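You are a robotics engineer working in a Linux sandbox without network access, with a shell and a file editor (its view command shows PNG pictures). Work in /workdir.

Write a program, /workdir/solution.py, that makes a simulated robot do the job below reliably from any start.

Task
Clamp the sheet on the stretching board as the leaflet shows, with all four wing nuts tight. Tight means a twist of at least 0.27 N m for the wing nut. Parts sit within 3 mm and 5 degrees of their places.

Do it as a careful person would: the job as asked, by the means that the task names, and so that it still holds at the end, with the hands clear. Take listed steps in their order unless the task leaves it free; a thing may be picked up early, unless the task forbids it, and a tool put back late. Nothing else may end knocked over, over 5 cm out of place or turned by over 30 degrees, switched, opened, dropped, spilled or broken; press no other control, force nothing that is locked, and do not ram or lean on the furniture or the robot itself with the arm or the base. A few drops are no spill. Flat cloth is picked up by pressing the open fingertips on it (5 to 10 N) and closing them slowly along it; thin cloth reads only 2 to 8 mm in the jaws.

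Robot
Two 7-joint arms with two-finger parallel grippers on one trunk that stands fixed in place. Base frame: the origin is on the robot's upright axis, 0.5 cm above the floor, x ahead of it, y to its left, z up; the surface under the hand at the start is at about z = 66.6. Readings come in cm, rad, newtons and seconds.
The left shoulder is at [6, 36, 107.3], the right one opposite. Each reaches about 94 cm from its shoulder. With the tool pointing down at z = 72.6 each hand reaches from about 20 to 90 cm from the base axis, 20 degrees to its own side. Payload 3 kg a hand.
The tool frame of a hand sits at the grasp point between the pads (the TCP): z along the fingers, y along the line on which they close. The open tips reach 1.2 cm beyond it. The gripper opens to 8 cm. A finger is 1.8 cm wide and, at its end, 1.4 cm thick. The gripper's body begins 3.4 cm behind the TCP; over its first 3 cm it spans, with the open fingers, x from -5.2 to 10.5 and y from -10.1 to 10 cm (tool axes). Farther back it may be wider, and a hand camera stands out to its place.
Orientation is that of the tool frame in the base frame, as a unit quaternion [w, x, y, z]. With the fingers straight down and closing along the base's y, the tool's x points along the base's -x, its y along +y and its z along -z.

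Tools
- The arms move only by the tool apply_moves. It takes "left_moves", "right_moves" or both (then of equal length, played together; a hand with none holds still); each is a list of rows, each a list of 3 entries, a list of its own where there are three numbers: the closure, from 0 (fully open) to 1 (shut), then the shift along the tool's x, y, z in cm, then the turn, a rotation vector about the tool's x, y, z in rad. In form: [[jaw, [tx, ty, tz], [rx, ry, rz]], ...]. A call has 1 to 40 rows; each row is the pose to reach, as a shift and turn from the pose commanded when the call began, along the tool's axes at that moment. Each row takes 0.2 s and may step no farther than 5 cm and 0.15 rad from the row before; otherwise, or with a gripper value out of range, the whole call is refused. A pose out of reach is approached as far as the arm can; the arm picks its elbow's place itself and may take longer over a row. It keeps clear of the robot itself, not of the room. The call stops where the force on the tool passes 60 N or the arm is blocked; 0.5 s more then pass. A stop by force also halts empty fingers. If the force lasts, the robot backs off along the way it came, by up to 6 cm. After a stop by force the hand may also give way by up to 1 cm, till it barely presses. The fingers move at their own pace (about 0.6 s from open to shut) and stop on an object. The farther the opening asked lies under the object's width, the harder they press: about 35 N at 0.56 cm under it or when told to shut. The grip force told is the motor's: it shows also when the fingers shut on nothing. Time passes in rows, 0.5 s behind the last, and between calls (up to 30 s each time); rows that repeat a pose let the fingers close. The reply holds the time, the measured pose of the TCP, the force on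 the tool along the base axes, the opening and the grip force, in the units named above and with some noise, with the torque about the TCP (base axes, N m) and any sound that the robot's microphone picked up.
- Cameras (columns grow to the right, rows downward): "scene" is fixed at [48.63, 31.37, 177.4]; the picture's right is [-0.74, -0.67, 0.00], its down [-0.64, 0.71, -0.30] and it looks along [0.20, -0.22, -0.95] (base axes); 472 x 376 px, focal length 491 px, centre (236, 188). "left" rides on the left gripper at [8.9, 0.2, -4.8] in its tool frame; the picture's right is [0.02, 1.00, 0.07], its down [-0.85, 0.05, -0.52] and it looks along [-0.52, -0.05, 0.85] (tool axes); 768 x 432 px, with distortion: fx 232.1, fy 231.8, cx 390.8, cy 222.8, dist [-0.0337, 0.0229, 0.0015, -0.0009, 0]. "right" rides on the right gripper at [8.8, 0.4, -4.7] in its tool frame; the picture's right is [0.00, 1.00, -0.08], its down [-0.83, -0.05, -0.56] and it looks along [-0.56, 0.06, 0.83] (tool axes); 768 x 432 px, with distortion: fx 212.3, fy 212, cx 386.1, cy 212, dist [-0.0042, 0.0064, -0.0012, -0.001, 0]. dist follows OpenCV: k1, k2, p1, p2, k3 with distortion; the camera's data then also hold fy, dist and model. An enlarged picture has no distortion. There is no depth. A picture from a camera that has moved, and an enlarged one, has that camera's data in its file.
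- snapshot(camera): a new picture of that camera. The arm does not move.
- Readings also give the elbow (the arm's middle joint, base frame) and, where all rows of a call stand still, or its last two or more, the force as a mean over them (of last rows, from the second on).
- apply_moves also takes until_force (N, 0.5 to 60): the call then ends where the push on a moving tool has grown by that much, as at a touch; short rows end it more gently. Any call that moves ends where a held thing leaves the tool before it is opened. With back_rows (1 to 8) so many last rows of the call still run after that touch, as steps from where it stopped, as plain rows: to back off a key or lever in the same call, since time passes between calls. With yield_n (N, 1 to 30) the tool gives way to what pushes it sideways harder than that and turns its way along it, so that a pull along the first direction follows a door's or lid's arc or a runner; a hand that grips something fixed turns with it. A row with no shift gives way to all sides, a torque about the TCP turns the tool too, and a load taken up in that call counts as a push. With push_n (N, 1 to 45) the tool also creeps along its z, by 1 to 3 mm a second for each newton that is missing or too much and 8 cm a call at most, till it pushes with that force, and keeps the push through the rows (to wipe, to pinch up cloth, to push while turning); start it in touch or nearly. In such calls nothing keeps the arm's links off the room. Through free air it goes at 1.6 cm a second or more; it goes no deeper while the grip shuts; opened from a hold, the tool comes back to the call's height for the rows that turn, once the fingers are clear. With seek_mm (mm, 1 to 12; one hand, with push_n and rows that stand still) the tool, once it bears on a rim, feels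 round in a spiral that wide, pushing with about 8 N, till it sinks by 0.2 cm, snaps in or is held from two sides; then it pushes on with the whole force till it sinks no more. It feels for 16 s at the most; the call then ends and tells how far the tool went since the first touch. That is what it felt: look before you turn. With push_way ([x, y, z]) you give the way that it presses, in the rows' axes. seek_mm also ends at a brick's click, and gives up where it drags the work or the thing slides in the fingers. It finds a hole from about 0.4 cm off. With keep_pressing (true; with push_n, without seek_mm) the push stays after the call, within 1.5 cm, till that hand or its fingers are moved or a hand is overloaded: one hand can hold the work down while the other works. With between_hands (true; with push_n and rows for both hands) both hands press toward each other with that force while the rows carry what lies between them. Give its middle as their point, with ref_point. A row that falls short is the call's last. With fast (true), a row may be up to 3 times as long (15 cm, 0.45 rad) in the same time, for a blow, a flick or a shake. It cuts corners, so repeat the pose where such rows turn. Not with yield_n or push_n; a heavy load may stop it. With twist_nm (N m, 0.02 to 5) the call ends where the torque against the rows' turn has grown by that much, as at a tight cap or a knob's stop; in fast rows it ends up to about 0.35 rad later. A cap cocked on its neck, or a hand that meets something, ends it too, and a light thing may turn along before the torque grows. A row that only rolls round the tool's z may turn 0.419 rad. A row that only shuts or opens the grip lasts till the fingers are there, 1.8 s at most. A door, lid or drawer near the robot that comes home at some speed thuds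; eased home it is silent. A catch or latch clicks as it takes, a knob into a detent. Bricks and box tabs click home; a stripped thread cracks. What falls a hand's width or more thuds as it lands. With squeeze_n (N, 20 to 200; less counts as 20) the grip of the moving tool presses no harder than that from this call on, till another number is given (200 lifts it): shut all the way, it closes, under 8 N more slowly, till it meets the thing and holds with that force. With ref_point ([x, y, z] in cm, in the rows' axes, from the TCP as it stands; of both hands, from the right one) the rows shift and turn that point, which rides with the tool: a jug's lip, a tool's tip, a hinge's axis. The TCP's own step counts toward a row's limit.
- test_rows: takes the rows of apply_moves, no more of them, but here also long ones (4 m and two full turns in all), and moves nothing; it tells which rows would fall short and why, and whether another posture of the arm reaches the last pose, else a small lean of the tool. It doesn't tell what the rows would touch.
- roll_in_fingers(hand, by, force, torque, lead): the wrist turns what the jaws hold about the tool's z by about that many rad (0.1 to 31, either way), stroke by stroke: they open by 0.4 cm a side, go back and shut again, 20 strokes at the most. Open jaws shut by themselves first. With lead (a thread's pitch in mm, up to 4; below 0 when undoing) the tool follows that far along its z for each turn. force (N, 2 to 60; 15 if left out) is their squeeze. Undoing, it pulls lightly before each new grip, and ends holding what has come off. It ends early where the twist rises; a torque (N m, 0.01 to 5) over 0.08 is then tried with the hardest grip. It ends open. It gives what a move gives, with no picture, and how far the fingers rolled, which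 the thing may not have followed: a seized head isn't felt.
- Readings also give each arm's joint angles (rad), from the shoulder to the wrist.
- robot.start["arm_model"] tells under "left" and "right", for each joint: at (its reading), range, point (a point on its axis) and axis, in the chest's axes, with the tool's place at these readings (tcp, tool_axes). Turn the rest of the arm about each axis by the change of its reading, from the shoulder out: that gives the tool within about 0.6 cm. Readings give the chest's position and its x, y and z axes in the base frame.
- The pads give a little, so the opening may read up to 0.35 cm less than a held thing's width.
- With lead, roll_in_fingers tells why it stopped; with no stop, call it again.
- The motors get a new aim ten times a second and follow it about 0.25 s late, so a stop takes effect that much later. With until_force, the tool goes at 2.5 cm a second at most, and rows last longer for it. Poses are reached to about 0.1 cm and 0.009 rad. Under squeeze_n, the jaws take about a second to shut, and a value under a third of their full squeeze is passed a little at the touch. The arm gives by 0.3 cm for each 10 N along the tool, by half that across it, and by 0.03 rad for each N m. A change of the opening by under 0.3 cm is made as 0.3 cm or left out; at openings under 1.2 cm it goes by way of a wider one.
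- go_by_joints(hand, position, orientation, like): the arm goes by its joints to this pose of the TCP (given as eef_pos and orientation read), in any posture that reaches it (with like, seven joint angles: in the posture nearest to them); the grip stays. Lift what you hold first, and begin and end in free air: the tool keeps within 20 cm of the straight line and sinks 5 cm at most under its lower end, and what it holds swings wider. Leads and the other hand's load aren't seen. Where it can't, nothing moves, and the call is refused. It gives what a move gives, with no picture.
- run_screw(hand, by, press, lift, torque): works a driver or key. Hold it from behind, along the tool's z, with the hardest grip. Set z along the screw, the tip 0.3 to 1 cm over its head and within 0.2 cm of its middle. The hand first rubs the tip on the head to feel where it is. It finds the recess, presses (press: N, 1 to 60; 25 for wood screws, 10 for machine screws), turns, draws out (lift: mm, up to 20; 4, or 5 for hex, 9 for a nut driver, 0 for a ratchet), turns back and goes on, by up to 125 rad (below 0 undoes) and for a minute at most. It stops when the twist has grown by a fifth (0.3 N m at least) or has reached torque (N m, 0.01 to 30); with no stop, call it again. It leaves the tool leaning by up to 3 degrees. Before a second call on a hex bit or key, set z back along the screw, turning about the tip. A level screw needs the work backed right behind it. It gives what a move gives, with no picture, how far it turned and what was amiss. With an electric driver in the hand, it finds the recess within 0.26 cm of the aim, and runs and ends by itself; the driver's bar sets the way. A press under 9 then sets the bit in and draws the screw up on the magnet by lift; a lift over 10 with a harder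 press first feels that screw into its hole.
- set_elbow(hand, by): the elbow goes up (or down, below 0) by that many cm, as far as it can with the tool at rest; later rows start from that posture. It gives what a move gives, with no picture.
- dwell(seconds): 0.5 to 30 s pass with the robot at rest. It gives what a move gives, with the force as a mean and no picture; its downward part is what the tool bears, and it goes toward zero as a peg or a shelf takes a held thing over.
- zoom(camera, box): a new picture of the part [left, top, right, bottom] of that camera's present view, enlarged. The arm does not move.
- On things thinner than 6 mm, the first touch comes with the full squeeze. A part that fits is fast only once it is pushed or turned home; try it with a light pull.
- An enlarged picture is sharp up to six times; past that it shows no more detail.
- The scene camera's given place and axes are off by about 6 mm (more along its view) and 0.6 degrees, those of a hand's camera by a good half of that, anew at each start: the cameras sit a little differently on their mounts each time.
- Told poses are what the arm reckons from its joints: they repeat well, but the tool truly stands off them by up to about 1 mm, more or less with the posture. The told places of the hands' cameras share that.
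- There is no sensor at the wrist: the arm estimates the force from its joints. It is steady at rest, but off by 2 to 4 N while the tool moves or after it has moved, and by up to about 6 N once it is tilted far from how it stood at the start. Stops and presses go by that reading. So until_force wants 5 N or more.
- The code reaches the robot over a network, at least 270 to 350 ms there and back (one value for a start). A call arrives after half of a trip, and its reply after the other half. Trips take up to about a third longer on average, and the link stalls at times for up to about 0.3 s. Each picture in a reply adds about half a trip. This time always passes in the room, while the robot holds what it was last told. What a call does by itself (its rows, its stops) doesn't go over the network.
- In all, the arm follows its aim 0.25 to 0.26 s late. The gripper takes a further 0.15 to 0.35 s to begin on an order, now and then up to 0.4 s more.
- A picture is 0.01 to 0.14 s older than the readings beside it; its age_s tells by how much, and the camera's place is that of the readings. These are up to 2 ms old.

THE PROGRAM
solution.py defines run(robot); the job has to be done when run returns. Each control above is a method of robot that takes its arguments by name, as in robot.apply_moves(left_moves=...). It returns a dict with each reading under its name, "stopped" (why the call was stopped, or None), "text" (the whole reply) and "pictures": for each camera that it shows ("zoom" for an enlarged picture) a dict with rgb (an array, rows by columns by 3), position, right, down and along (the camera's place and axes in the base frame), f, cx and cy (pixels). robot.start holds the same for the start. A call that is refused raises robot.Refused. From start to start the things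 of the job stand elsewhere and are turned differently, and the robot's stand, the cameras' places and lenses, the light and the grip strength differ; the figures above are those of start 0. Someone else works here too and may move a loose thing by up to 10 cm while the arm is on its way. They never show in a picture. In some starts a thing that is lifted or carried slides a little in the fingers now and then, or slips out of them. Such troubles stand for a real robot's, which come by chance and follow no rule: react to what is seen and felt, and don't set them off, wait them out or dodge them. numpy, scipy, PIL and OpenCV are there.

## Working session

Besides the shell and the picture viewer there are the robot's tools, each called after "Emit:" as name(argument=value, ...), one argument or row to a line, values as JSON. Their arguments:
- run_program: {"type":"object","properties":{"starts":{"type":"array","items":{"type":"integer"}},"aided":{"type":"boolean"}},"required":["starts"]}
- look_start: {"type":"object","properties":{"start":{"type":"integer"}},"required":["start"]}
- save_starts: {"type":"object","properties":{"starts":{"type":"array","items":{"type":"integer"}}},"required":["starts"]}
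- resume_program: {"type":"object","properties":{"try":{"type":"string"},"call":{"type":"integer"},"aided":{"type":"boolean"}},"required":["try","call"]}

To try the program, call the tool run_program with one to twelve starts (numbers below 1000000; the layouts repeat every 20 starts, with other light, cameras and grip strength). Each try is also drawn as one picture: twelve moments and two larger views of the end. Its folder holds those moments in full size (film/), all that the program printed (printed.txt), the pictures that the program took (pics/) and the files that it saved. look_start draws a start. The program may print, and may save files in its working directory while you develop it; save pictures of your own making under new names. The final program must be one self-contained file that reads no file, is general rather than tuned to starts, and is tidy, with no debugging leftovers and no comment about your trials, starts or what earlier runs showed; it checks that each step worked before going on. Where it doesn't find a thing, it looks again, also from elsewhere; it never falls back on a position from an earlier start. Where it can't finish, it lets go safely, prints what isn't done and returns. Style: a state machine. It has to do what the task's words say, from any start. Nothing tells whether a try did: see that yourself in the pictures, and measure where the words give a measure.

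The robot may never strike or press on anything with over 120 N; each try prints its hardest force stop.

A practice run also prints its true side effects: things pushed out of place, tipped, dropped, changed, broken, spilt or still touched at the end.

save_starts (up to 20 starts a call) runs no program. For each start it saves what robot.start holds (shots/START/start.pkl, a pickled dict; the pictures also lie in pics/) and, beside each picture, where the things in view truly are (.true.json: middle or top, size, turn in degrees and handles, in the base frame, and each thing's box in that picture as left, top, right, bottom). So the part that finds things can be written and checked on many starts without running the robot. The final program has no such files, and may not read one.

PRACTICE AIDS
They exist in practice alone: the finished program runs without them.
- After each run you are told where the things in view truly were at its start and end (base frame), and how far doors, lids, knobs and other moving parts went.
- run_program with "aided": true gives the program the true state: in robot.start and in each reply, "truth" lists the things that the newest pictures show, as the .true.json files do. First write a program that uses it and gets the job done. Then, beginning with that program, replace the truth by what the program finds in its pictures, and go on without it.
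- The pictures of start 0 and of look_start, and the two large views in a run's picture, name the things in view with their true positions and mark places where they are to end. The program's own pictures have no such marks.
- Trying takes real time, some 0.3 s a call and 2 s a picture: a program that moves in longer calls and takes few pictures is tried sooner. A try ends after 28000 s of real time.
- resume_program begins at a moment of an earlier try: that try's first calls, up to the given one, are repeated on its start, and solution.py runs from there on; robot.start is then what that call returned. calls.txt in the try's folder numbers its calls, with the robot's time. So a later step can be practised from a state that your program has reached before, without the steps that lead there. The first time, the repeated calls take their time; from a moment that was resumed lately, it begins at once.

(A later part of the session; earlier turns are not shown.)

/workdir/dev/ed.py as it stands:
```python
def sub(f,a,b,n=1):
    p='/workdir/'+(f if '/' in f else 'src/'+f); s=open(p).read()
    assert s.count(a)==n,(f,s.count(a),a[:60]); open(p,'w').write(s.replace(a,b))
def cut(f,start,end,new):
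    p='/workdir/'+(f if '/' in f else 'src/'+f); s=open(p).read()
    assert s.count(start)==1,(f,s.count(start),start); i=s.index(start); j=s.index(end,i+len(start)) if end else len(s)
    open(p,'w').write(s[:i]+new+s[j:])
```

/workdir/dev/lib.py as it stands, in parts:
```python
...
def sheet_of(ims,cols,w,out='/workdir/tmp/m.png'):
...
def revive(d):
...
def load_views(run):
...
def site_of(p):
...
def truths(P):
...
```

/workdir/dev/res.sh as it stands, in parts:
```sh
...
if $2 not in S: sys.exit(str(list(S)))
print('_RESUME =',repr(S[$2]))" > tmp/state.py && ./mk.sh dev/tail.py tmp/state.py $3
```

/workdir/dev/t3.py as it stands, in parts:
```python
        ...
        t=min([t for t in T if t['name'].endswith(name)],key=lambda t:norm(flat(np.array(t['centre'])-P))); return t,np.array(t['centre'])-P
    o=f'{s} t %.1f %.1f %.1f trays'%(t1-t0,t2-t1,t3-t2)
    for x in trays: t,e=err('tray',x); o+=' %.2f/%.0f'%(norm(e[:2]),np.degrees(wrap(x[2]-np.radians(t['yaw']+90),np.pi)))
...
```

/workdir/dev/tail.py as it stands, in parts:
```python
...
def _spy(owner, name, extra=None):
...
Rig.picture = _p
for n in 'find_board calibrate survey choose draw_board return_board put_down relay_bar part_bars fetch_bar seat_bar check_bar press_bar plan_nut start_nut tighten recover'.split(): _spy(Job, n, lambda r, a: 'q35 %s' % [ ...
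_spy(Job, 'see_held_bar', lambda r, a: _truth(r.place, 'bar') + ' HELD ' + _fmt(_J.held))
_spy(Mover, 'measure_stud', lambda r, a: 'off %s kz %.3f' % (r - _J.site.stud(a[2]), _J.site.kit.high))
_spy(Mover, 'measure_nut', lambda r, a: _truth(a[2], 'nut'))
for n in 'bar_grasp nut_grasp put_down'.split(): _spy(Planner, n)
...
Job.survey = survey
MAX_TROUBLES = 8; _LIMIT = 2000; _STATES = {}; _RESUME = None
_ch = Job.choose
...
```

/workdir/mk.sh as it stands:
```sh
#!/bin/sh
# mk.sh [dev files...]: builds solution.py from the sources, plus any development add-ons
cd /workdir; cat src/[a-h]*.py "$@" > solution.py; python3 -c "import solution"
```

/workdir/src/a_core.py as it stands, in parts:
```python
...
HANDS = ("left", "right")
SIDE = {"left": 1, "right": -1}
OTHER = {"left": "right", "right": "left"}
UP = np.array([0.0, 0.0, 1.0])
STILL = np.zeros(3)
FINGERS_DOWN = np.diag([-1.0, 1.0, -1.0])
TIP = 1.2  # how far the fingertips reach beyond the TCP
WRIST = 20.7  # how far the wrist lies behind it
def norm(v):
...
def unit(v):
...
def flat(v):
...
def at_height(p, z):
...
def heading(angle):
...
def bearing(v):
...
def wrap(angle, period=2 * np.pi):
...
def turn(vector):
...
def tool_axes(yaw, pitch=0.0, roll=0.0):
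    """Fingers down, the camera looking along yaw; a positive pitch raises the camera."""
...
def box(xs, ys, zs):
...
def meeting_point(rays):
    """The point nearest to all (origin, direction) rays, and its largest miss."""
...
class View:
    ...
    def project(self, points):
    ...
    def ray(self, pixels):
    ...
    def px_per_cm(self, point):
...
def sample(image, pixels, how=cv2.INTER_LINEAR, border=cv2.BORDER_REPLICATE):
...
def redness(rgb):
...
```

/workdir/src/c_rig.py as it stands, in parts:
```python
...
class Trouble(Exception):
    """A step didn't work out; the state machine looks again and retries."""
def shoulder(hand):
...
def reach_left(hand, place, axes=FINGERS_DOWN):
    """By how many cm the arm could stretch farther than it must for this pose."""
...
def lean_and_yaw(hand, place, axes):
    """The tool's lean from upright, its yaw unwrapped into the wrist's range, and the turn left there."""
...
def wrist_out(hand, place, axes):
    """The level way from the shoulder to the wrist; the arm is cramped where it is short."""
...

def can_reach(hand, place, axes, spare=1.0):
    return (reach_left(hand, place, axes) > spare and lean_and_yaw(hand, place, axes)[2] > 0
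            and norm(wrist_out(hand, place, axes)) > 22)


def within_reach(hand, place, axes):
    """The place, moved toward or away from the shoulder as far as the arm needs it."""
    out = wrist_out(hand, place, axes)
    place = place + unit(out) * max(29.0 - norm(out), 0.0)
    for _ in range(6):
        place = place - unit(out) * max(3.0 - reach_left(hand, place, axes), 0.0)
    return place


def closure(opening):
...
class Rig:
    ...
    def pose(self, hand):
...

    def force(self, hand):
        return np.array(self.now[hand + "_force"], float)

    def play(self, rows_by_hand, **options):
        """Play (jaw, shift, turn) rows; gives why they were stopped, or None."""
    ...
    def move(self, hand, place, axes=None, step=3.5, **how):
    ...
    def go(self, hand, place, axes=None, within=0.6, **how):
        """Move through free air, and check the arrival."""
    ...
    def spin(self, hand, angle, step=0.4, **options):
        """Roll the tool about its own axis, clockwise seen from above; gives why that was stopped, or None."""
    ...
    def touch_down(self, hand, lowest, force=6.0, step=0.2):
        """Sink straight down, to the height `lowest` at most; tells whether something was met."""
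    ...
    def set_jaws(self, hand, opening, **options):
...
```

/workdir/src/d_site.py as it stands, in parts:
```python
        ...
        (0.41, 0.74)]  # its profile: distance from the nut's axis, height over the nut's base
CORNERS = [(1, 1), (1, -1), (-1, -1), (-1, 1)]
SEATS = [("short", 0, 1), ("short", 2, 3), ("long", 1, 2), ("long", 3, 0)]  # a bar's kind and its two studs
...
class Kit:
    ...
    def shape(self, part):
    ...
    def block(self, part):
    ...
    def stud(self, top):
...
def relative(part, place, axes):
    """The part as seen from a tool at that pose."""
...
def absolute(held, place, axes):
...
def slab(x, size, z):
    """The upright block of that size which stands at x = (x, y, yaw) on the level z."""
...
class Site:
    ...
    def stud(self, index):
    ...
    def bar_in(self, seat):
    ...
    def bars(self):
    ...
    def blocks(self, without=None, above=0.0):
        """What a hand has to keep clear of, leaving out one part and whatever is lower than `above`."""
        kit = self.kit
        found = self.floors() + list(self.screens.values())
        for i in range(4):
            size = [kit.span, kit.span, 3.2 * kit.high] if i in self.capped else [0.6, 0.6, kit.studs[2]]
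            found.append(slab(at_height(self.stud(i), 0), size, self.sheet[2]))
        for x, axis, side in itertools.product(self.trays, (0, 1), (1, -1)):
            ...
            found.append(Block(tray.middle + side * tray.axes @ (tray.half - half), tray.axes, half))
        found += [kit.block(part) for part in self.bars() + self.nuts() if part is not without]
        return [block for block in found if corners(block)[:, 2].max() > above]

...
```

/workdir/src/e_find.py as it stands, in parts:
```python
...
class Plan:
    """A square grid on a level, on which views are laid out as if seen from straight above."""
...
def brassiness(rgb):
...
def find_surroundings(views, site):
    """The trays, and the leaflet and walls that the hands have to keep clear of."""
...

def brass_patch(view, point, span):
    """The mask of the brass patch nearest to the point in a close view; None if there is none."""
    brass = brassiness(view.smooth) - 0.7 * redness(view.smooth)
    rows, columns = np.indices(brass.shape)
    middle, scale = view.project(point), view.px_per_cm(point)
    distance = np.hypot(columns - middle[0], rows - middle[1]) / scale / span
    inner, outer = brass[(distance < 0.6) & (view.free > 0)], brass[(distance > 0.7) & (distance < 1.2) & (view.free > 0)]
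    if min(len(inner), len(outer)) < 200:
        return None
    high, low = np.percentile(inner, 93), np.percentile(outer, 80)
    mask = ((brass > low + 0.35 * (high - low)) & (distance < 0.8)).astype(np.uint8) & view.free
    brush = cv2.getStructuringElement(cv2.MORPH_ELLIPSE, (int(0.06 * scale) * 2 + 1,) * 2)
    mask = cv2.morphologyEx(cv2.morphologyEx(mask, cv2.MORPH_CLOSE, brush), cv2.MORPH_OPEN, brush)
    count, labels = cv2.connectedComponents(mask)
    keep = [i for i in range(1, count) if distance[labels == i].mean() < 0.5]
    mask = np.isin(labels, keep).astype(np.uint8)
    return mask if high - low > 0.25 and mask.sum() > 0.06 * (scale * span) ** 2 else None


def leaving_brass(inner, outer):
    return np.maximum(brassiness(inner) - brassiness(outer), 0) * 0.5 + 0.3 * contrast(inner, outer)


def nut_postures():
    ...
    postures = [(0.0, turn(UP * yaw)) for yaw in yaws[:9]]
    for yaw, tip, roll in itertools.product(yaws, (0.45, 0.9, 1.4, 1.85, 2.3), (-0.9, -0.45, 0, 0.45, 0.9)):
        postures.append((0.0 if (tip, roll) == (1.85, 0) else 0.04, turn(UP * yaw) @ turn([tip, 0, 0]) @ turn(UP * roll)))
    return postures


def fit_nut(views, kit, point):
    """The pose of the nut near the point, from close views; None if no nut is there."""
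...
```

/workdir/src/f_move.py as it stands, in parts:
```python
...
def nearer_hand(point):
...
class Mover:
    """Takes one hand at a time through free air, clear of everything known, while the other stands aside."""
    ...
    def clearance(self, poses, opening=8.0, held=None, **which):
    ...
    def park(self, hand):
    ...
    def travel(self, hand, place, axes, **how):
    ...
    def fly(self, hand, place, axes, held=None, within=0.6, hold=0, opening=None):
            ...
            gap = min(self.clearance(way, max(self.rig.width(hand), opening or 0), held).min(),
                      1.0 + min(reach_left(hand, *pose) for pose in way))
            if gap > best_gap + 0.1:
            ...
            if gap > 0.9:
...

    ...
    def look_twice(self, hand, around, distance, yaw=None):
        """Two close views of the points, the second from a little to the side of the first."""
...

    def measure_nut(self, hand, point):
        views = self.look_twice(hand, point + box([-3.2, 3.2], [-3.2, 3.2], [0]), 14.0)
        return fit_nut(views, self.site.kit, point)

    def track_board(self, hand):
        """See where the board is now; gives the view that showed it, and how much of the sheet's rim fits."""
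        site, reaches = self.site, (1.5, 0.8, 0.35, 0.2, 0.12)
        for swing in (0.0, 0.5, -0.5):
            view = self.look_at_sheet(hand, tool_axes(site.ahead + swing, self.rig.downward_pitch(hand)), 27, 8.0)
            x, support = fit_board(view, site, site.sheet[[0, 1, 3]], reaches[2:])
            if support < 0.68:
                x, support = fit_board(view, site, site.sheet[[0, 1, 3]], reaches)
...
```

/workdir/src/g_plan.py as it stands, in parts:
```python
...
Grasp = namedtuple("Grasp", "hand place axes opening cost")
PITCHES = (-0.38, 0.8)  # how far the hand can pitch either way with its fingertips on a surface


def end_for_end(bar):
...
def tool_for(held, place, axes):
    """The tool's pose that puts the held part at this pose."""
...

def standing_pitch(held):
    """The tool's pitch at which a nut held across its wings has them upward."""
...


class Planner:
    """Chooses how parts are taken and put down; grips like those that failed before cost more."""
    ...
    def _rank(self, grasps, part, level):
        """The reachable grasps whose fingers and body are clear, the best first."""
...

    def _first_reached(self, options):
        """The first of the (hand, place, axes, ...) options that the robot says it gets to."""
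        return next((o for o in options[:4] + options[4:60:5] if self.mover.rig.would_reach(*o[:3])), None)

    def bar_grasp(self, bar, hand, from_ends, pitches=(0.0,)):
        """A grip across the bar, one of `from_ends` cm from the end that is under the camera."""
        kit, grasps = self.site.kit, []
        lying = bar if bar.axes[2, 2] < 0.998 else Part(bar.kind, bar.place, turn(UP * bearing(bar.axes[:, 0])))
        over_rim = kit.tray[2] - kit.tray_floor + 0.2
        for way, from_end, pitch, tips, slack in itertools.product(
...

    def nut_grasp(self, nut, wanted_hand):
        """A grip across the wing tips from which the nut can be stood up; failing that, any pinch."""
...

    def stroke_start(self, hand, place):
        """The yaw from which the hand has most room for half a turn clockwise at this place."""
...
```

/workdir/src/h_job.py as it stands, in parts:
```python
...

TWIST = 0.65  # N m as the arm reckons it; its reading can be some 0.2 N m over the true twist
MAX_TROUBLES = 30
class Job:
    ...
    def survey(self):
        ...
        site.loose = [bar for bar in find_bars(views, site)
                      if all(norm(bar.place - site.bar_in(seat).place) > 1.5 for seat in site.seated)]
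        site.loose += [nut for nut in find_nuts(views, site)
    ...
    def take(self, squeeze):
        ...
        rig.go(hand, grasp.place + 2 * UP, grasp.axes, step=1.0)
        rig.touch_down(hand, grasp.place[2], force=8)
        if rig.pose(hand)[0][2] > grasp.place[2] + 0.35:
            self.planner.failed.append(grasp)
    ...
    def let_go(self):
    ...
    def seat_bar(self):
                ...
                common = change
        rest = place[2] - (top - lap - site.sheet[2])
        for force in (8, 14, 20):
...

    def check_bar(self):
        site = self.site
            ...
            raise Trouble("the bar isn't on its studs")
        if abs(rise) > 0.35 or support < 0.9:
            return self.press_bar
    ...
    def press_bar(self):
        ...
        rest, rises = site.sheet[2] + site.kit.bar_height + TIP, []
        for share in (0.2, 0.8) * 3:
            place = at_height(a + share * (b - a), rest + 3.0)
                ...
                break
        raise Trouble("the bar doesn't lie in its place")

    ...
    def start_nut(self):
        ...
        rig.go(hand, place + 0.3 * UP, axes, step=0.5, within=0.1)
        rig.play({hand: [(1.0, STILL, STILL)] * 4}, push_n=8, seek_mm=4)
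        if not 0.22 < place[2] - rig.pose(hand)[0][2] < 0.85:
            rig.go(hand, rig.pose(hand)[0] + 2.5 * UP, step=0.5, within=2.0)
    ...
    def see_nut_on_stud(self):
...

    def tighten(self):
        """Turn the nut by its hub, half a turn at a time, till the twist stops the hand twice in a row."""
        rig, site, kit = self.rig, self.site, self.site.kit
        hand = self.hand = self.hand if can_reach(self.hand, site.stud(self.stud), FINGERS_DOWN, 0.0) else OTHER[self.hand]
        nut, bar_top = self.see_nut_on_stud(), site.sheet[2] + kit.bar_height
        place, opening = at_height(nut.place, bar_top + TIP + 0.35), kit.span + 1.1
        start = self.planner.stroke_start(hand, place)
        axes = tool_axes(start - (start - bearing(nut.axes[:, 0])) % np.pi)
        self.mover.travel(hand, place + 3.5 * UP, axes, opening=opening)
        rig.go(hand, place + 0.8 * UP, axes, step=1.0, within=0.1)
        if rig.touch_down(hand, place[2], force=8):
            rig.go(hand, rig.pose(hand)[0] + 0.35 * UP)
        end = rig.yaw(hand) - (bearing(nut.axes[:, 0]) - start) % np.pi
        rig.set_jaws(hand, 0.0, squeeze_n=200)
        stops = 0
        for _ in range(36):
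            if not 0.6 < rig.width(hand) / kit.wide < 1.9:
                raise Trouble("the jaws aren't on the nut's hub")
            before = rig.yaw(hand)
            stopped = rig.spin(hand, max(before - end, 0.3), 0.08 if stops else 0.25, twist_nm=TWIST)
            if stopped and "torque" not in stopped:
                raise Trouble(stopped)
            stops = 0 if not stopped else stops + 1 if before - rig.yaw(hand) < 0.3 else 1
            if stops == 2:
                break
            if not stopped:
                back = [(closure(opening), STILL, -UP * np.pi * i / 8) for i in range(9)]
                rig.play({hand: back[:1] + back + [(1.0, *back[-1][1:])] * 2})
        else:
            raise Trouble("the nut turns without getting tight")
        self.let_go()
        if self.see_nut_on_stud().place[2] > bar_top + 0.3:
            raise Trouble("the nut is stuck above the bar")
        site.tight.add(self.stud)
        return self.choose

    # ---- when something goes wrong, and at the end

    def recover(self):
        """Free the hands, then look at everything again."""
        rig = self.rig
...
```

View /workdir/tmp/m.png

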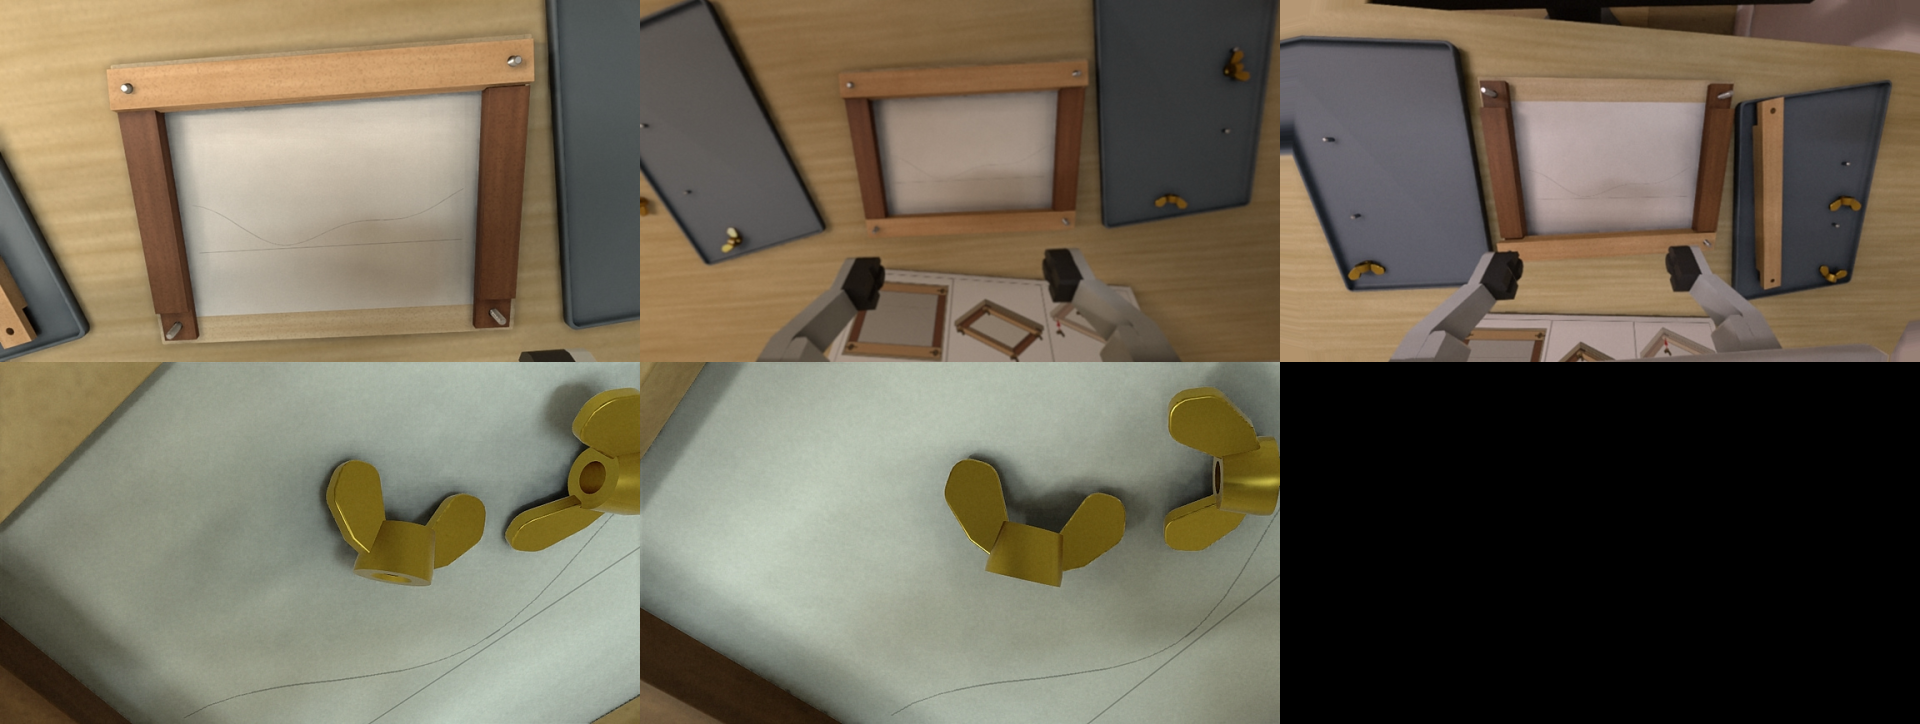

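```bash
cd /workdir && cat > /tmp/v.py <<'EOF'
import sys; sys.path.insert(0,'/workdir/dev')
from lib import *
ims=[]
for r in ('017_start107','017_start112','017_start118','017_start101'):
    P=load_views(r); S=[p for p in P if 'survey_views' in p['by']][:16]; site=site_of(S[-1]); T=truths(S[8:]); vs=[revive(p['view']) for p in S[8:]]; del P
    trays,_=find_surroundings(vs,site); kit=site.kit
    for x in trays:
        t=min([t for t in T if t['name'].endswith('tray')],key=lambda t:norm(flat(np.array(t['centre'])-x))); R=turn(UP*x[2])
        print(r,'err',(np.array(t['centre'])-at_height(x,t['centre'][2]))@R,np.array(t['size'])/kit.scale, t['yaw'],np.degrees(x[2]).round(1))
        plan=Plan(STILL,15,15); pts=at_height(x,site.table+kit.tray_floor)+kit.wide*plan.points@R.T
        v=sorted(vs,key=lambda v:norm(flat(v.place-x)))[2]; im=sample(v.rgb,v.project(pts),cv2.INTER_CUBIC)[:,75:-75].copy(); print('   cam',(v.place-at_height(x,site.table))@R)
        for k in range(0,451,75): im[k,::3]=0
        for k in range(0,301,75): im[::3,k]=0
        ims.append(im)
sheet_of(ims[:6],6,301)
EOF
python3 /tmp/v.py
```

```text
017_start107 err [-0.108 -0.192  0.   ] [18.196 28.165  1.167] -90.0 0.4
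   cam [-15.456  -6.56   34.903]
017_start107 err [-0.203  0.117  0.   ] [18.196 28.165  1.167] -83.0 6.8
   cam [-10.197  20.742  35.014]
017_start112 err [-0.182  0.036  0.   ] [18.131 28.057  1.132] -85.0 5.3
   cam [-11.859 -15.599  34.965]
017_start112 err [-0.249  0.113  0.   ] [18.131 28.057  1.132] -93.0 -2.9
   cam [-6.778 19.333 35.048]
017_start118 err [-0.017 -0.042  0.   ] [18.119 28.116  1.161] -101.0 -11.4
   cam [-16.496   6.557  34.945]
017_start118 err [-0.274  0.152  0.   ] [18.119 28.116  1.161] -86.0 4.5
   cam [-5.76  19.042 35.08 ]
017_start101 err [-0.141 -0.034  0.   ] [18.153 28.132  1.07 ] -65.0 24.6
   cam [-17.175  -0.391  35.008]
017_start101 err [-0.139  0.094  0.   ] [18.153 28.132  1.07 ] -100.0 -10.5
   cam [-11.045 -14.682  34.858]
```

View /workdir/tmp/m.png

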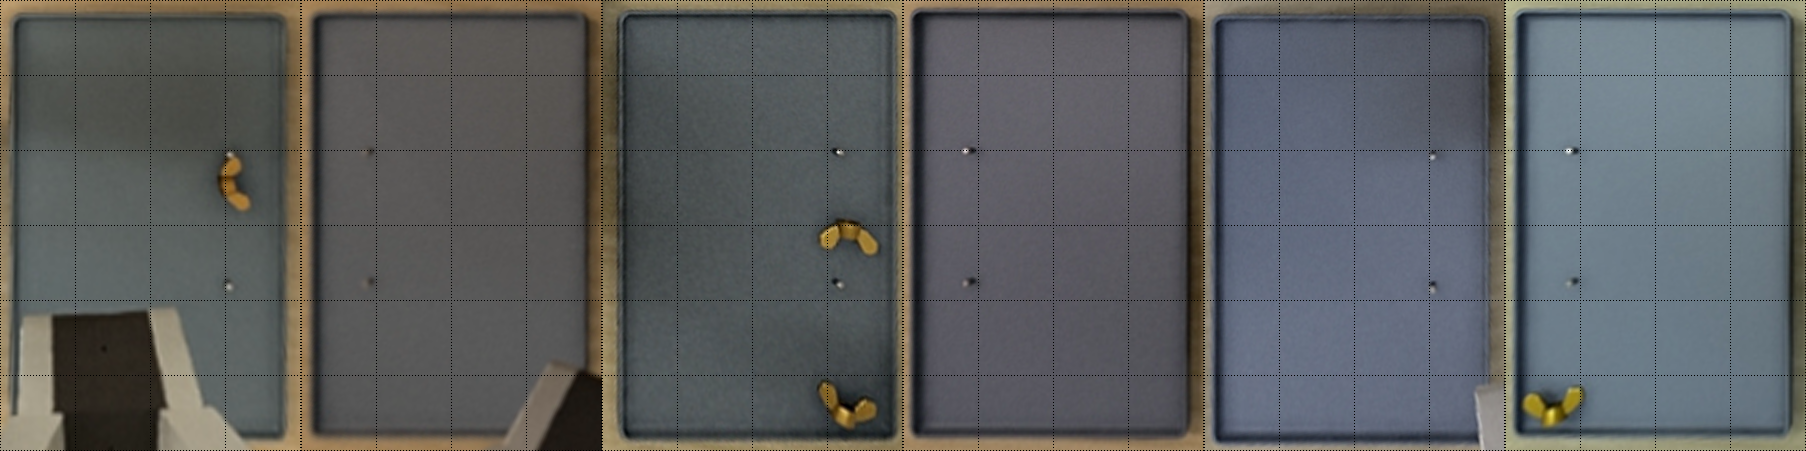

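```bash
cd /workdir && grep -c "def elbow_in" src/c_rig.py; cat > /tmp/e.py <<'EOF'
import sys; sys.path.insert(0,'/workdir/dev')
from ed import *
# --- arm limits
cut('c_rig.py','def can_reach','def within_reach','''def elbow_stays_in(hand, place, axes):
    """A tool that leans outward can swing the elbow out after it, against a wall beside the robot."""
    line = unit(place - WRIST * axes[:, 2] - shoulder(hand))
    leaning, upright = (SIDE[hand] * (12.5 * line + 30 * unit(up - line * (up @ line)))[1] for up in (-axes[:, 2], UP))
    return leaning < max(6.5, upright + 1.0)


def can_reach(hand, place, axes, spare=1.0):
    return (reach_left(hand, place, axes) > spare and lean_and_yaw(hand, place, axes)[2] > 0
            and norm(wrist_out(hand, place, axes)) > 22 and elbow_stays_in(hand, place, axes))


''')
sub('f_move.py','''1.0 + min(reach_left(hand, *pose) for pose in way))''','''min(1.0 + reach_left(hand, *pose) if elbow_stays_in(hand, *pose) else 0.3 for pose in way))''')
# --- pins
sub('d_site.py','''        found += [kit.block(part) for part in self.bars()''','''        for x, pin in itertools.product(self.trays, PINS):
            outward = np.sign((x - self.middle) @ heading(x[2] + np.pi / 2))
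            spot = x + turn(UP * x[2]) @ (kit.scale * pin * [1, outward, 0])
            found.append(slab(spot, [0.6, 0.6, kit.tray[2]], self.table))
        found += [kit.block(part) for part in self.bars()''')
sub('d_site.py','''CORNERS = ''','''PINS = [(-4.85, 5.4, 0), (3.95, 5.4, 0)]  # the pegs in a tray
CORNERS = ''')
# --- nut patch
cut('e_find.py','def brass_patch','def leaving_brass','''def brass_patch(view, point, span):
    """The mask of the brass patch nearest to the point in a close view; None if there is none."""
    brass, free = brassiness(view.smooth) - 0.7 * redness(view.smooth), view.free > 0
    rows, columns = np.indices(brass.shape)
    middle, scale = view.project(point), view.px_per_cm(point)
    for _ in range(3):
        distance = np.hypot(columns - middle[0], rows - middle[1]) / scale / span
        inner, outer = brass[(distance < 0.6) & free], brass[(distance > 0.7) & (distance < 1.2) & free]
        if min(len(inner), len(outer)) < 200:
            return None
        high, low = np.percentile(inner, 93), np.percentile(outer, 80)
        if high - low < 0.25:
            return None
        mask = (brass > low + 0.35 * (high - low)) & (distance < 0.8) & free
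        middle = np.argwhere(mask & (distance < 0.6)).mean(axis=0)[::-1]
    brush = cv2.getStructuringElement(cv2.MORPH_ELLIPSE, (int(0.06 * scale) * 2 + 1,) * 2)
    mask = cv2.morphologyEx(cv2.morphologyEx(mask.astype(np.uint8), cv2.MORPH_CLOSE, brush), cv2.MORPH_OPEN, brush)
    count, labels = cv2.connectedComponents(mask)
    mask = np.isin(labels, [i for i in range(1, count) if distance[labels == i].mean() < 0.5]).astype(np.uint8)
    return mask if mask.sum() > 0.06 * (scale * span) ** 2 else None


''')
sub('e_find.py','''(0.45, 0.9, 1.4, 1.85, 2.3), (-0.9, -0.45, 0, 0.45, 0.9)):
        postures.append((0.0 if (tip, roll) == (1.85, 0) else 0.04, turn(UP * yaw) @ turn([tip, 0, 0]) @ turn(UP * roll)))''',
'''(0.5, 1.05, 1.57, 2.08, 2.6), (-0.8, -0.3, 0, 0.3, 0.8)):
        at_rest = tip == 1.57 and abs(roll) < 0.5 or (tip, roll) == (2.08, 0)
        postures.append((0.0 if at_rest else 0.04, turn(UP * yaw) @ turn([tip, 0, 0]) @ turn(UP * roll)))''')
cut('f_move.py','    def measure_nut','    def track_board','''    def measure_nut(self, hand, point):
        """The nut near the point; None if two pairs of views show none."""
        for half, distance, swing in ((3.5, 14.0, 0.0), (5.0, 17.0, 0.5)):
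            yaw = bearing(point - shoulder(hand)) + swing * SIDE[hand]
            views = self.look_twice(hand, point + box([-half, half], [-half, half], [0]), distance, yaw)
            nut = fit_nut(views, self.site.kit, point)
            if nut is not None:
                return nut
        return None

''')
# --- planner
cut('g_plan.py','    def _first_reached','    def bar_grasp','''    def _first_reached(self, options):
        """The first of the (hand, place, axes, ...) options that the robot says it gets to."""
        for option in options[:4] + options[4::len(options) // 12 + 1]:
            self.mover.park(OTHER[option[0]])
            if self.mover.rig.would_reach(*option[:3]):
                return option
        return None

''')
cut('g_plan.py','    def nut_grasp','    def stroke_start','''    def _nut_grips(self, nut, level):
        """(place, axes, opening, cost) of grips across the wing tips, and of pinches of the hub from any side."""
        kit = self.site.kit
        points, upright = np.vstack(kit.shape(nut)), is_upright(nut)
        wings = bearing(nut.axes[:, 0])
        for side, pitch, skew in itertools.product((1, -1), (-0.36, -0.27, -0.18, 0.0, 0.3, 0.6, 0.75), (0.0, 0.15, -0.15)):
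            axes = tool_axes(wings + side * np.pi / 2 + skew, pitch)
            aim = nut.place + nut.axes[:, 2] * kit.high * 1.22 + axes[:, 0] * np.clip(1.7 * pitch, -0.48, 0.35)
            place, width = grip_over(points, aim, axes, level)
            local = (points - place) @ axes
            depth = max(local[way * local[:, 1] > width / 2 - 0.1, 2].min() for way in (1, -1))
            lean = lean_left(relative(nut, place, axes))
            cost = (lean if lean < SAFE_LEAN else 1.0) + 2 * abs(skew) + (2.0 if upright else 0.9) * abs(pitch)
            if depth < TIP - 0.1 and abs(nut.axes[2, 0]) < 0.38:
                yield place, axes, width, cost + 2 * max(depth - 0.95, 0.0)
        hub = nut.place + nut.axes[:, 2] * kit.high * 0.5
        for skew, pitch, aside, raised in itertools.product(np.arange(16) * np.pi / 8, (0.0, -0.3, 0.3), (0.0, 0.6, -0.6),
                                                            (0.0, 0.8 * kit.high)):
            axes = tool_axes(wings + skew, pitch)
            place, width = grip_over(points, hub + axes[:, 0] * aside, axes, level + raised)
            if (hub - place) @ axes[:, 2] < TIP + 0.25:
                yield place, axes, width, 1.5 + 0.6 * abs(np.sin(2 * skew)) + abs(pitch) + 0.5 * abs(aside) + 0.6 * raised

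    def nut_grasp(self, nut, wanted_hand):
        """A grip from which the nut can be stood up or put on; failing that, one that gets it onto the sheet."""
        floor, lowest = self.site.level(self.site.kit.middle(nut)), np.vstack(self.site.kit.shape(nut))[:, 2].min()
        level, grasps = floor if abs(lowest - floor) < 0.35 else lowest, []
        wanted_hand = wanted_hand if is_upright(nut) else nearer_hand(nut.place)
        for (place, axes, width, cost), slack, hand in itertools.product(self._nut_grips(nut, level), (1.3, 0.6), HANDS):
            cost += 0.1 * abs(wrap(bearing(-axes[:, 0]) - bearing(place - shoulder(hand)))) - 0.2 * slack
            if hand == wanted_hand or abs(place[1] - self.site.middle[1]) < 15:
                grasps.append(Grasp(hand, place, axes, round(width + slack, 1), cost + 0.6 * (hand != wanted_hand)))
        return self._first_reached(self._rank(grasps, nut, level + 0.15))

    def put_down(self, hand, held):
        """The tool's pose that rests the held part on the board: a nut standing if it can be, else with its axis level."""
        site, options = self.site, []
        spots, level = box([0, -2.5, 2.5, -5, 5], [0, -2, 2], [0]), site.sheet[2]
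        if held.kind == "nut":
            turns = [(cost, tool_axes(yaw, pitch)) for cost, pitch in resting_pitches(held) for yaw in np.arange(24) * np.pi / 12]
        else:
            turns = [(0.0, tool_for(held, STILL, turn(UP * (site.sheet[3] + half)))[1]) for half in (0, np.pi)]
            spots, level = spots[:3], level + site.kit.bar_height * (held.kind == "long")
        for (cost, axes), spot in itertools.product(turns, spots):
            part = absolute(held, STILL, axes)
            middle = site.middle + turn(UP * site.sheet[3]) @ spot
            place = at_height(middle - site.kit.middle(part), level - np.vstack(site.kit.shape(part))[:, 2].min())
            outward = bearing(place - shoulder(hand))
            if part.axes[2, 2] < 0.5:
                cost += 0.4 * abs(wrap(bearing(-part.axes[:, 2]) - outward - 0.4 * SIDE[hand]))
            cost += 0.1 * abs(wrap(bearing(-axes[:, 0]) - outward)) + 0.05 * norm(spot)
            cost += sum(max(7.0 - norm(flat(other.place - middle)), 0.0) for other in site.loose)
            if can_reach(hand, place, axes):
                options.append((hand, place, axes, cost))
        if options:
            gaps = self.mover.clearance([o[1:3] for o in options], site.kit.span + 1.5, above=level + 0.3)
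            options = sorted((o for o, gap in zip(options, gaps) if gap > 0.1), key=lambda o: o[3])
        best = self._first_reached(options)
        if best is None:
            raise Trouble("there is no room on the board to put a part down")
        return best[1:3]

''')
cut('g_plan.py','def standing_pitch','class Planner','''def is_upright(nut):
    return nut.axes[2, 2] > 0.97


def standing_pitch(held):
    """The tool's pitch at which a nut held across its wings has them upward."""
    return float(np.arctan2(held.axes[0, 2], -held.axes[2, 2]))


def lean_left(held):
    """How far that nut still leans when the hand has pitched as far as it can."""
    return abs(standing_pitch(held) - np.clip(standing_pitch(held), *PITCHES))


def resting_pitches(held):
    """The tool's pitches at which the held nut may be put down, each with its cost."""
    if abs(held.axes[1, 0]) < 0.85:
        return [(0.0, 0.0)]
    wish = standing_pitch(held)
    stands = [(3 * abs(pitch - wish), pitch) for pitch in np.clip(wish, *PITCHES) * np.array([1, 0.9, 0.8])
              if abs(pitch - wish) < SAFE_LEAN]
    return stands + [(3.0, np.clip(wish - np.sign(wish) * np.pi / 2, *PITCHES)), (5.0, 0.0)]


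def grip_over(points, aim, axes, level):
    """The TCP that has the aim between the pads, the jaws centred on the points and the tips not under the level."""
    across = (points - aim) @ axes[:, 1]
    depth = max(0.45, TIP + (0.9 * abs(axes[2, 0]) + level - aim[2]) / -axes[2, 2])
    return aim + axes[:, 1] * (across.max() + across.min()) / 2 - axes[:, 2] * depth, np.ptp(across)


''')
sub('g_plan.py',"on a surface\n","on a surface\nSAFE_LEAN = 0.63  # a nut that is let go leaning less than this settles on its base\n")
# --- job
sub('h_job.py',"if all(norm(bar.place - site.bar_in(seat).place) > 1.5","if all(norm(flat(bar.place - site.bar_in(seat).place)) > 1.5")
sub('h_job.py',"rig.touch_down(hand, grasp.place[2], force=8)\n","rig.touch_down(hand, grasp.place[2] - (0.25 if self.part.axes[2, 2] < 0.5 else 0.0), force=7, step=0.15)\n")
sub('h_job.py','''        rig.play({hand: [(1.0, STILL, STILL)] * 4}, push_n=8, seek_mm=4)
''','''        rig.touch_down(hand, place[2] - 0.95, force=7, step=0.08)
        if place[2] - rig.pose(hand)[0][2] < 0.25:
            rig.play({hand: [(1.0, STILL, STILL)] * 4}, push_n=8, seek_mm=3)
''')
cut('h_job.py','        rest = place[2] - (top - lap','    def check_bar','''        self.lower_bar(at_height(place, place[2] - (top - lap - site.sheet[2])), tool)
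        self.let_go()
        return self.check_bar

    def outward(self):
        return unit(flat(self.site.bar_in(self.seat).place - self.site.middle))

    def lower_bar(self, rest, tool):
        """Slide the bar down its studs; a long one is held outward, so as to pass the shoulders of the short ones."""
        rig, hand = self.rig, self.hand
        for force, out, twist in ((8, 0.15, 0.0), (8, 0.3, 0.012), (10, 0.3, -0.012), (16, 0.15, 0.0)):
            place = rest + self.outward() * (out if self.held.kind == "long" else out - 0.15)
            rig.move(hand, at_height(place, rig.pose(hand)[0][2] + 0.1), turn(UP * twist) @ tool)
            rig.touch_down(hand, rest[2] - 0.15, force=force, step=0.12)
            if rig.pose(hand)[0][2] < rest[2] + 0.2:
                break

''')
sub('h_job.py','''if abs(rise) > 0.35 or support < 0.9:''','''if abs(rise) > 0.3 or support < 0.9 or self.seat[0] == "long":''')
cut('h_job.py','        for share in (0.2, 0.8) * 3:','        raise Trouble("the bar doesn\'t lie in its place")','''        for share in (0.14, 0.86) * 3:
            place = at_height(a + share * (b - a), rest)
            hand = self.hand = self.hand if can_reach(self.hand, place, FINGERS_DOWN) else OTHER[self.hand]
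            easy = bearing(place - shoulder(hand))
            self.mover.travel(hand, place + 2.2 * UP, tool_axes(easy + wrap(bearing(b - a) - easy, np.pi)), opening=0.0)
            rig.touch_down(hand, rest - 0.8, force=10, step=0.15)
            if rig.pose(hand)[0][2] > rest + 0.25:
                shift = rig.pose(hand)[1].T @ self.outward()
                rig.play({hand: [(1.0, 0.1 * step * shift, STILL) for step in (0, 0, 1, 2, 3, 4, 4)]}, push_n=14)
            rises.append(rig.pose(hand)[0][2] - rest)
            rig.go(hand, place + 2.5 * UP)
            if len(rises) > 1 and np.abs(rises[-2:]).max() < 0.25:
                site.seated.add(self.seat)
                return self.choose
            if rises[-1] < -0.5:
                break
''')
sub('dev/tail.py',"'q35 %s' % [np.round(np.array(_J.rig.now[h + '_joint angles'])[[2, 4]], 1).tolist() for h in HANDS]","''")
EOF
python3 /tmp/e.py && ./mk.sh dev/tail.py && cat > /tmp/v.py <<'EOF'
import sys; sys.path.insert(0,'/workdir/dev')
from lib import *
class R:
    def would_reach(s,*a): return True
for r in ('017_start107','017_start112','017_start118','017_start101'):
    P=load_views(r); S=[p for p in P if 'survey_views' in p['by']][:8]; N=[p for p in P if 'measure_nut' in p['by']]; del P
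    site=site_of(N[0]); site.trays,site.screens=find_surroundings([revive(p['view']) for p in S],site); mv=Mover(R(),site); mv.parked=set(HANDS); pl=Planner(mv); seen=[]
    for a,b in list(zip(N[::2],N[1::2]))[:22]:
        vs=[revive(p['view']) for p in (a,b)]; pt=meeting_point([(v.place,v.ray(v.size/2)) for v in vs])[0]
        if any(norm(pt-q)<1.5 for q in seen): continue
        seen.append(pt); t0=time.time(); nut=fit_nut(vs,site.kit,pt); t1=time.time()
        if nut is None: print(r,a['call'],None); continue
        g=pl.nut_grasp(nut,'left'); t2=time.time(); held=relative(nut,g.place,g.axes); p,ax=pl.put_down(g.hand,held)
        print(r[-3:],a['call'],nut.place.round(1),'roll %.2f z %.2f'%(nut.axes[2,0],nut.axes[2,2]),g.hand,'yaw %.1f p %.2f cost %.2f'%(bearing(-g.axes[:,0]),np.arcsin(g.axes[2,0]),g.cost),'put yaw %.1f p %.2f'%(bearing(-ax[:,0]),np.arcsin(ax[2,0])),'t %.1f %.1f %.1f'%(t1-t0,t2-t1,time.time()-t2))
EOF
python3 /tmp/v.py
```

```text
0
107 187 [ 56.7 -27.3  65.8] roll 0.31 z -0.01 right yaw -0.5 p 0.00 cost 1.60 put yaw -1.0 p 0.00 t 0.4 0.2 0.1
107 204 [51.5  7.  66.8] roll 0.30 z 0.02 left yaw 0.7 p -0.27 cost 0.60 put yaw -1.0 p 0.80 t 0.3 0.2 0.3
107 289 [60.4 31.1 65.7] roll 0.28 z -0.02 left yaw 3.0 p -0.36 cost 0.80 put yaw -1.0 p 0.80 t 0.4 0.2 0.4
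107 357 [46.4 36.6 65.7] roll -0.14 z 0.04 left yaw -1.4 p 0.00 cost 1.19 put yaw -0.3 p -0.04 t 0.4 0.2 0.2
112 251 [ 56.7 -31.2  84.8] roll -0.28 z -0.02 right yaw -0.0 p 0.00 cost 0.75 put yaw -2.6 p -0.02 t 0.4 0.2 0.2
112 268 [46.3  7.2 86.4] roll -0.30 z 0.02 left yaw 0.8 p -0.18 cost 0.62 put yaw -0.5 p 0.80 t 0.4 0.2 0.2
112 389 [51.6 44.5 84.9] roll 0.29 z -0.02 left yaw 1.6 p 0.00 cost 1.38 put yaw -1.8 p 0.00 t 0.5 0.1 0.1
112 413 [48.4 13.1 86.4] roll 0.30 z 0.00 left yaw 0.8 p -0.27 cost 0.61 put yaw -0.5 p 0.80 t 0.4 0.2 0.3
112 539 [ 42.1 -44.6  84.2] roll -0.01 z 0.00 right yaw 0.6 p 0.00 cost 0.83 put yaw 0.5 p -0.00 t 0.4 0.1 0.2
112 556 [43.8  0.1 85.6] roll -0.00 z 1.00 left yaw -0.6 p 0.00 cost -0.24 put yaw -0.5 p 0.00 t 0.4 0.2 0.4
112 580 [54.7 -8.  88.1] roll -0.01 z 1.00 left yaw -0.8 p 0.00 cost -0.26 put yaw -0.5 p 0.00 t 0.4 0.1 0.4
112 621 [67.2 45.3 84.9] roll -0.29 z 0.00 left yaw -0.2 p -0.27 cost 1.07 put yaw -0.5 p 0.80 t 0.4 0.2 0.3
112 662 [43.9  1.8 86.9] roll -0.00 z -0.50 left yaw -1.1 p 0.00 cost 0.77 put yaw -0.3 p 0.52 t 0.4 0.2 0.2
118 176 [ 63.5 -41.5  79.5] roll -0.25 z -0.02 right yaw -1.6 p -0.18 cost 0.67 put yaw 0.5 p 0.80 t 0.5 0.1 0.2
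118 194 [54.6 -6.5 81. ] roll -0.30 z 0.00 right yaw 0.6 p -0.18 cost 0.49 put yaw 0.5 p 0.80 t 0.4 0.2 0.2
118 314 [58.3 38.6 78.9] roll -0.00 z 0.00 left yaw 1.6 p 0.00 cost 2.28 put yaw 0.8 p 0.00 t 0.4 0.2 0.1
118 331 [ 54.9 -12.9  80.3] roll 0.01 z 1.00 left yaw -2.1 p 0.00 cost -0.13 put yaw -0.8 p 0.00 t 0.4 0.2 0.4
118 355 [64.8  4.  82.6] roll 0.01 z 1.00 left yaw 0.8 p 0.00 cost -0.13 put yaw -0.8 p 0.00 t 0.4 0.1 0.4
118 396 [ 70.7 -42.   79.5] roll 0.31 z -0.01 right yaw 0.1 p 0.00 cost 2.13 put yaw 0.3 p 0.01 t 0.4 0.1 0.2
101 212 [58.1  3.2 69.9] roll -0.00 z -0.03 left yaw 1.2 p -0.27 cost 0.69 put yaw -0.5 p 0.80 t 0.3 0.3 0.3
101 229 [46.3 17.2 71. ] roll 0.01 z 1.00 left yaw 0.7 p 0.00 cost -0.15 put yaw -0.5 p 0.01 t 0.4 0.2 0.4
101 253 [58.8 10.7 72.8] roll 0.01 z 1.00 left yaw 1.0 p 0.00 cost -0.12 put yaw -0.5 p 0.01 t 0.7 0.2 0.5
101 291 [31.9 51.3 69.9] roll -0.04 z 0.01 left yaw 1.9 p 0.00 cost 1.38 put yaw 1.6 p 0.00 t 0.4 0.2 0.1
```

```bash
cd /workdir && cat > /tmp/e.py <<'EOF'
import sys; sys.path.insert(0,'/workdir/dev')
from ed import *
sub('g_plan.py',"lean if lean < SAFE_LEAN else 1.0)","lean if lean < SAFE_LEAN else 1.35)")
sub('c_rig.py','''    def force(self, hand):
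        return np.array(self.now[hand + "_force"], float)
''','''    def twist(self, hand):
        return float(self.now[hand + "_moment"][2])
''')
cut('h_job.py','    def tighten(self):','    # ---- when something goes wrong','''    def tighten(self):
        """Turn the nut by its hub, half a turn at a time, till it holds the wanted twist."""
        rig, site, kit = self.rig, self.site, self.site.kit
        hand = self.hand = self.hand if can_reach(self.hand, site.stud(self.stud), FINGERS_DOWN, 0.0) else OTHER[self.hand]
        nut, bar_top = self.see_nut_on_stud(), site.sheet[2] + kit.bar_height
        place, opening = at_height(nut.place, bar_top + TIP + 0.35), kit.span + 1.1
        start = self.planner.stroke_start(hand, place)
        axes = tool_axes(start - (start - bearing(nut.axes[:, 0])) % np.pi)
        self.mover.travel(hand, place + 3.5 * UP, axes, opening=opening)
        rig.go(hand, place + 0.8 * UP, axes, step=1.0, within=0.1)
        if rig.touch_down(hand, place[2], force=8):
            rig.go(hand, rig.pose(hand)[0] + 0.35 * UP)
        height = rig.pose(hand)[0][2]
        for _ in range(40):
            if not 0.6 < rig.set_jaws(hand, 0.0, squeeze_n=200) / kit.wide < 1.9:
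                raise Trouble("the jaws aren't on the nut's hub")
            stopped = rig.spin(hand, max(rig.yaw(hand) - (start - np.pi), 0.3), 0.25, twist_nm=STOP_TWIST)
            if stopped and "torque" not in stopped:
                raise Trouble(stopped)
            if stopped and self.held_twist(opening) > TIGHT:
                break
            if rig.yaw(hand) < start - np.pi + 0.1:
                here, here_axes = rig.pose(hand)
                centre = here_axes.T @ (at_height(place, height) - here)
                rig.play({hand: [(closure(opening), centre * i / 8, -UP * np.pi * i / 8) for i in (0, *range(9))]})
        else:
            raise Trouble("the nut turns without getting tight")
        self.let_go()
        if self.see_nut_on_stud().place[2] > bar_top + 0.3:
            raise Trouble("the nut is stuck above the bar")
        site.tight.add(self.stud)
        return self.choose

    def held_twist(self, opening):
        """The twist that the nut holds at rest: turn on a little, and see the reading fall as the jaws open."""
        rig, hand = self.rig, self.hand
        rig.play({hand: [(1.0, STILL, UP * angle) for angle in (0.04, 0.08, 0.08, 0.08, 0.08)]})
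        loaded = rig.twist(hand)
        rig.set_jaws(hand, opening)
        return abs(loaded - rig.twist(hand))

''')
cut('h_job.py','TWIST = 0.65','MAX_TROUBLES','''TIGHT = 0.38  # N m, measured at rest: the 0.27 N m asked for, and a margin
STOP_TWIST = 0.6  # N m; while the wrist turns, the arm reckons up to some 0.2 N m more than there is
''')
sub('dev/tail.py',"_spy(Job, 'see_held_bar'","_spy(Job, 'held_twist', lambda r, a: 'open Mz %.2f' % _J.rig.twist(_J.hand))\n_spy(Job, 'see_held_bar'")
EOF
python3 /tmp/e.py && ./mk.sh dev/tail.py; grep -n "0.419\|roll" dev/exp2.py | head -3
```

```text
(no output)
```

```bash
cd /workdir && cat > /tmp/e.py <<'EOF'
import sys; sys.path.insert(0,'/workdir/dev')
from ed import *
sub('h_job.py','''                rig.play({hand: [(closure(opening), centre * i / 8, -UP * np.pi * i / 8) for i in (0, *range(9))]})
''','''                back = [(closure(opening), centre, -UP * np.pi * i / 8) for i in range(9)]
                rig.play({hand: [(closure(opening), STILL, STILL)] + back})
''')
EOF
python3 /tmp/e.py && ./mk.sh dev/tail.py; rm -rf runs/017_start*/pics runs/016_start*/pics; df -h /workdir | tail -1
```

```text
/dev/vda        252G  2.4G   79G   3% /
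```

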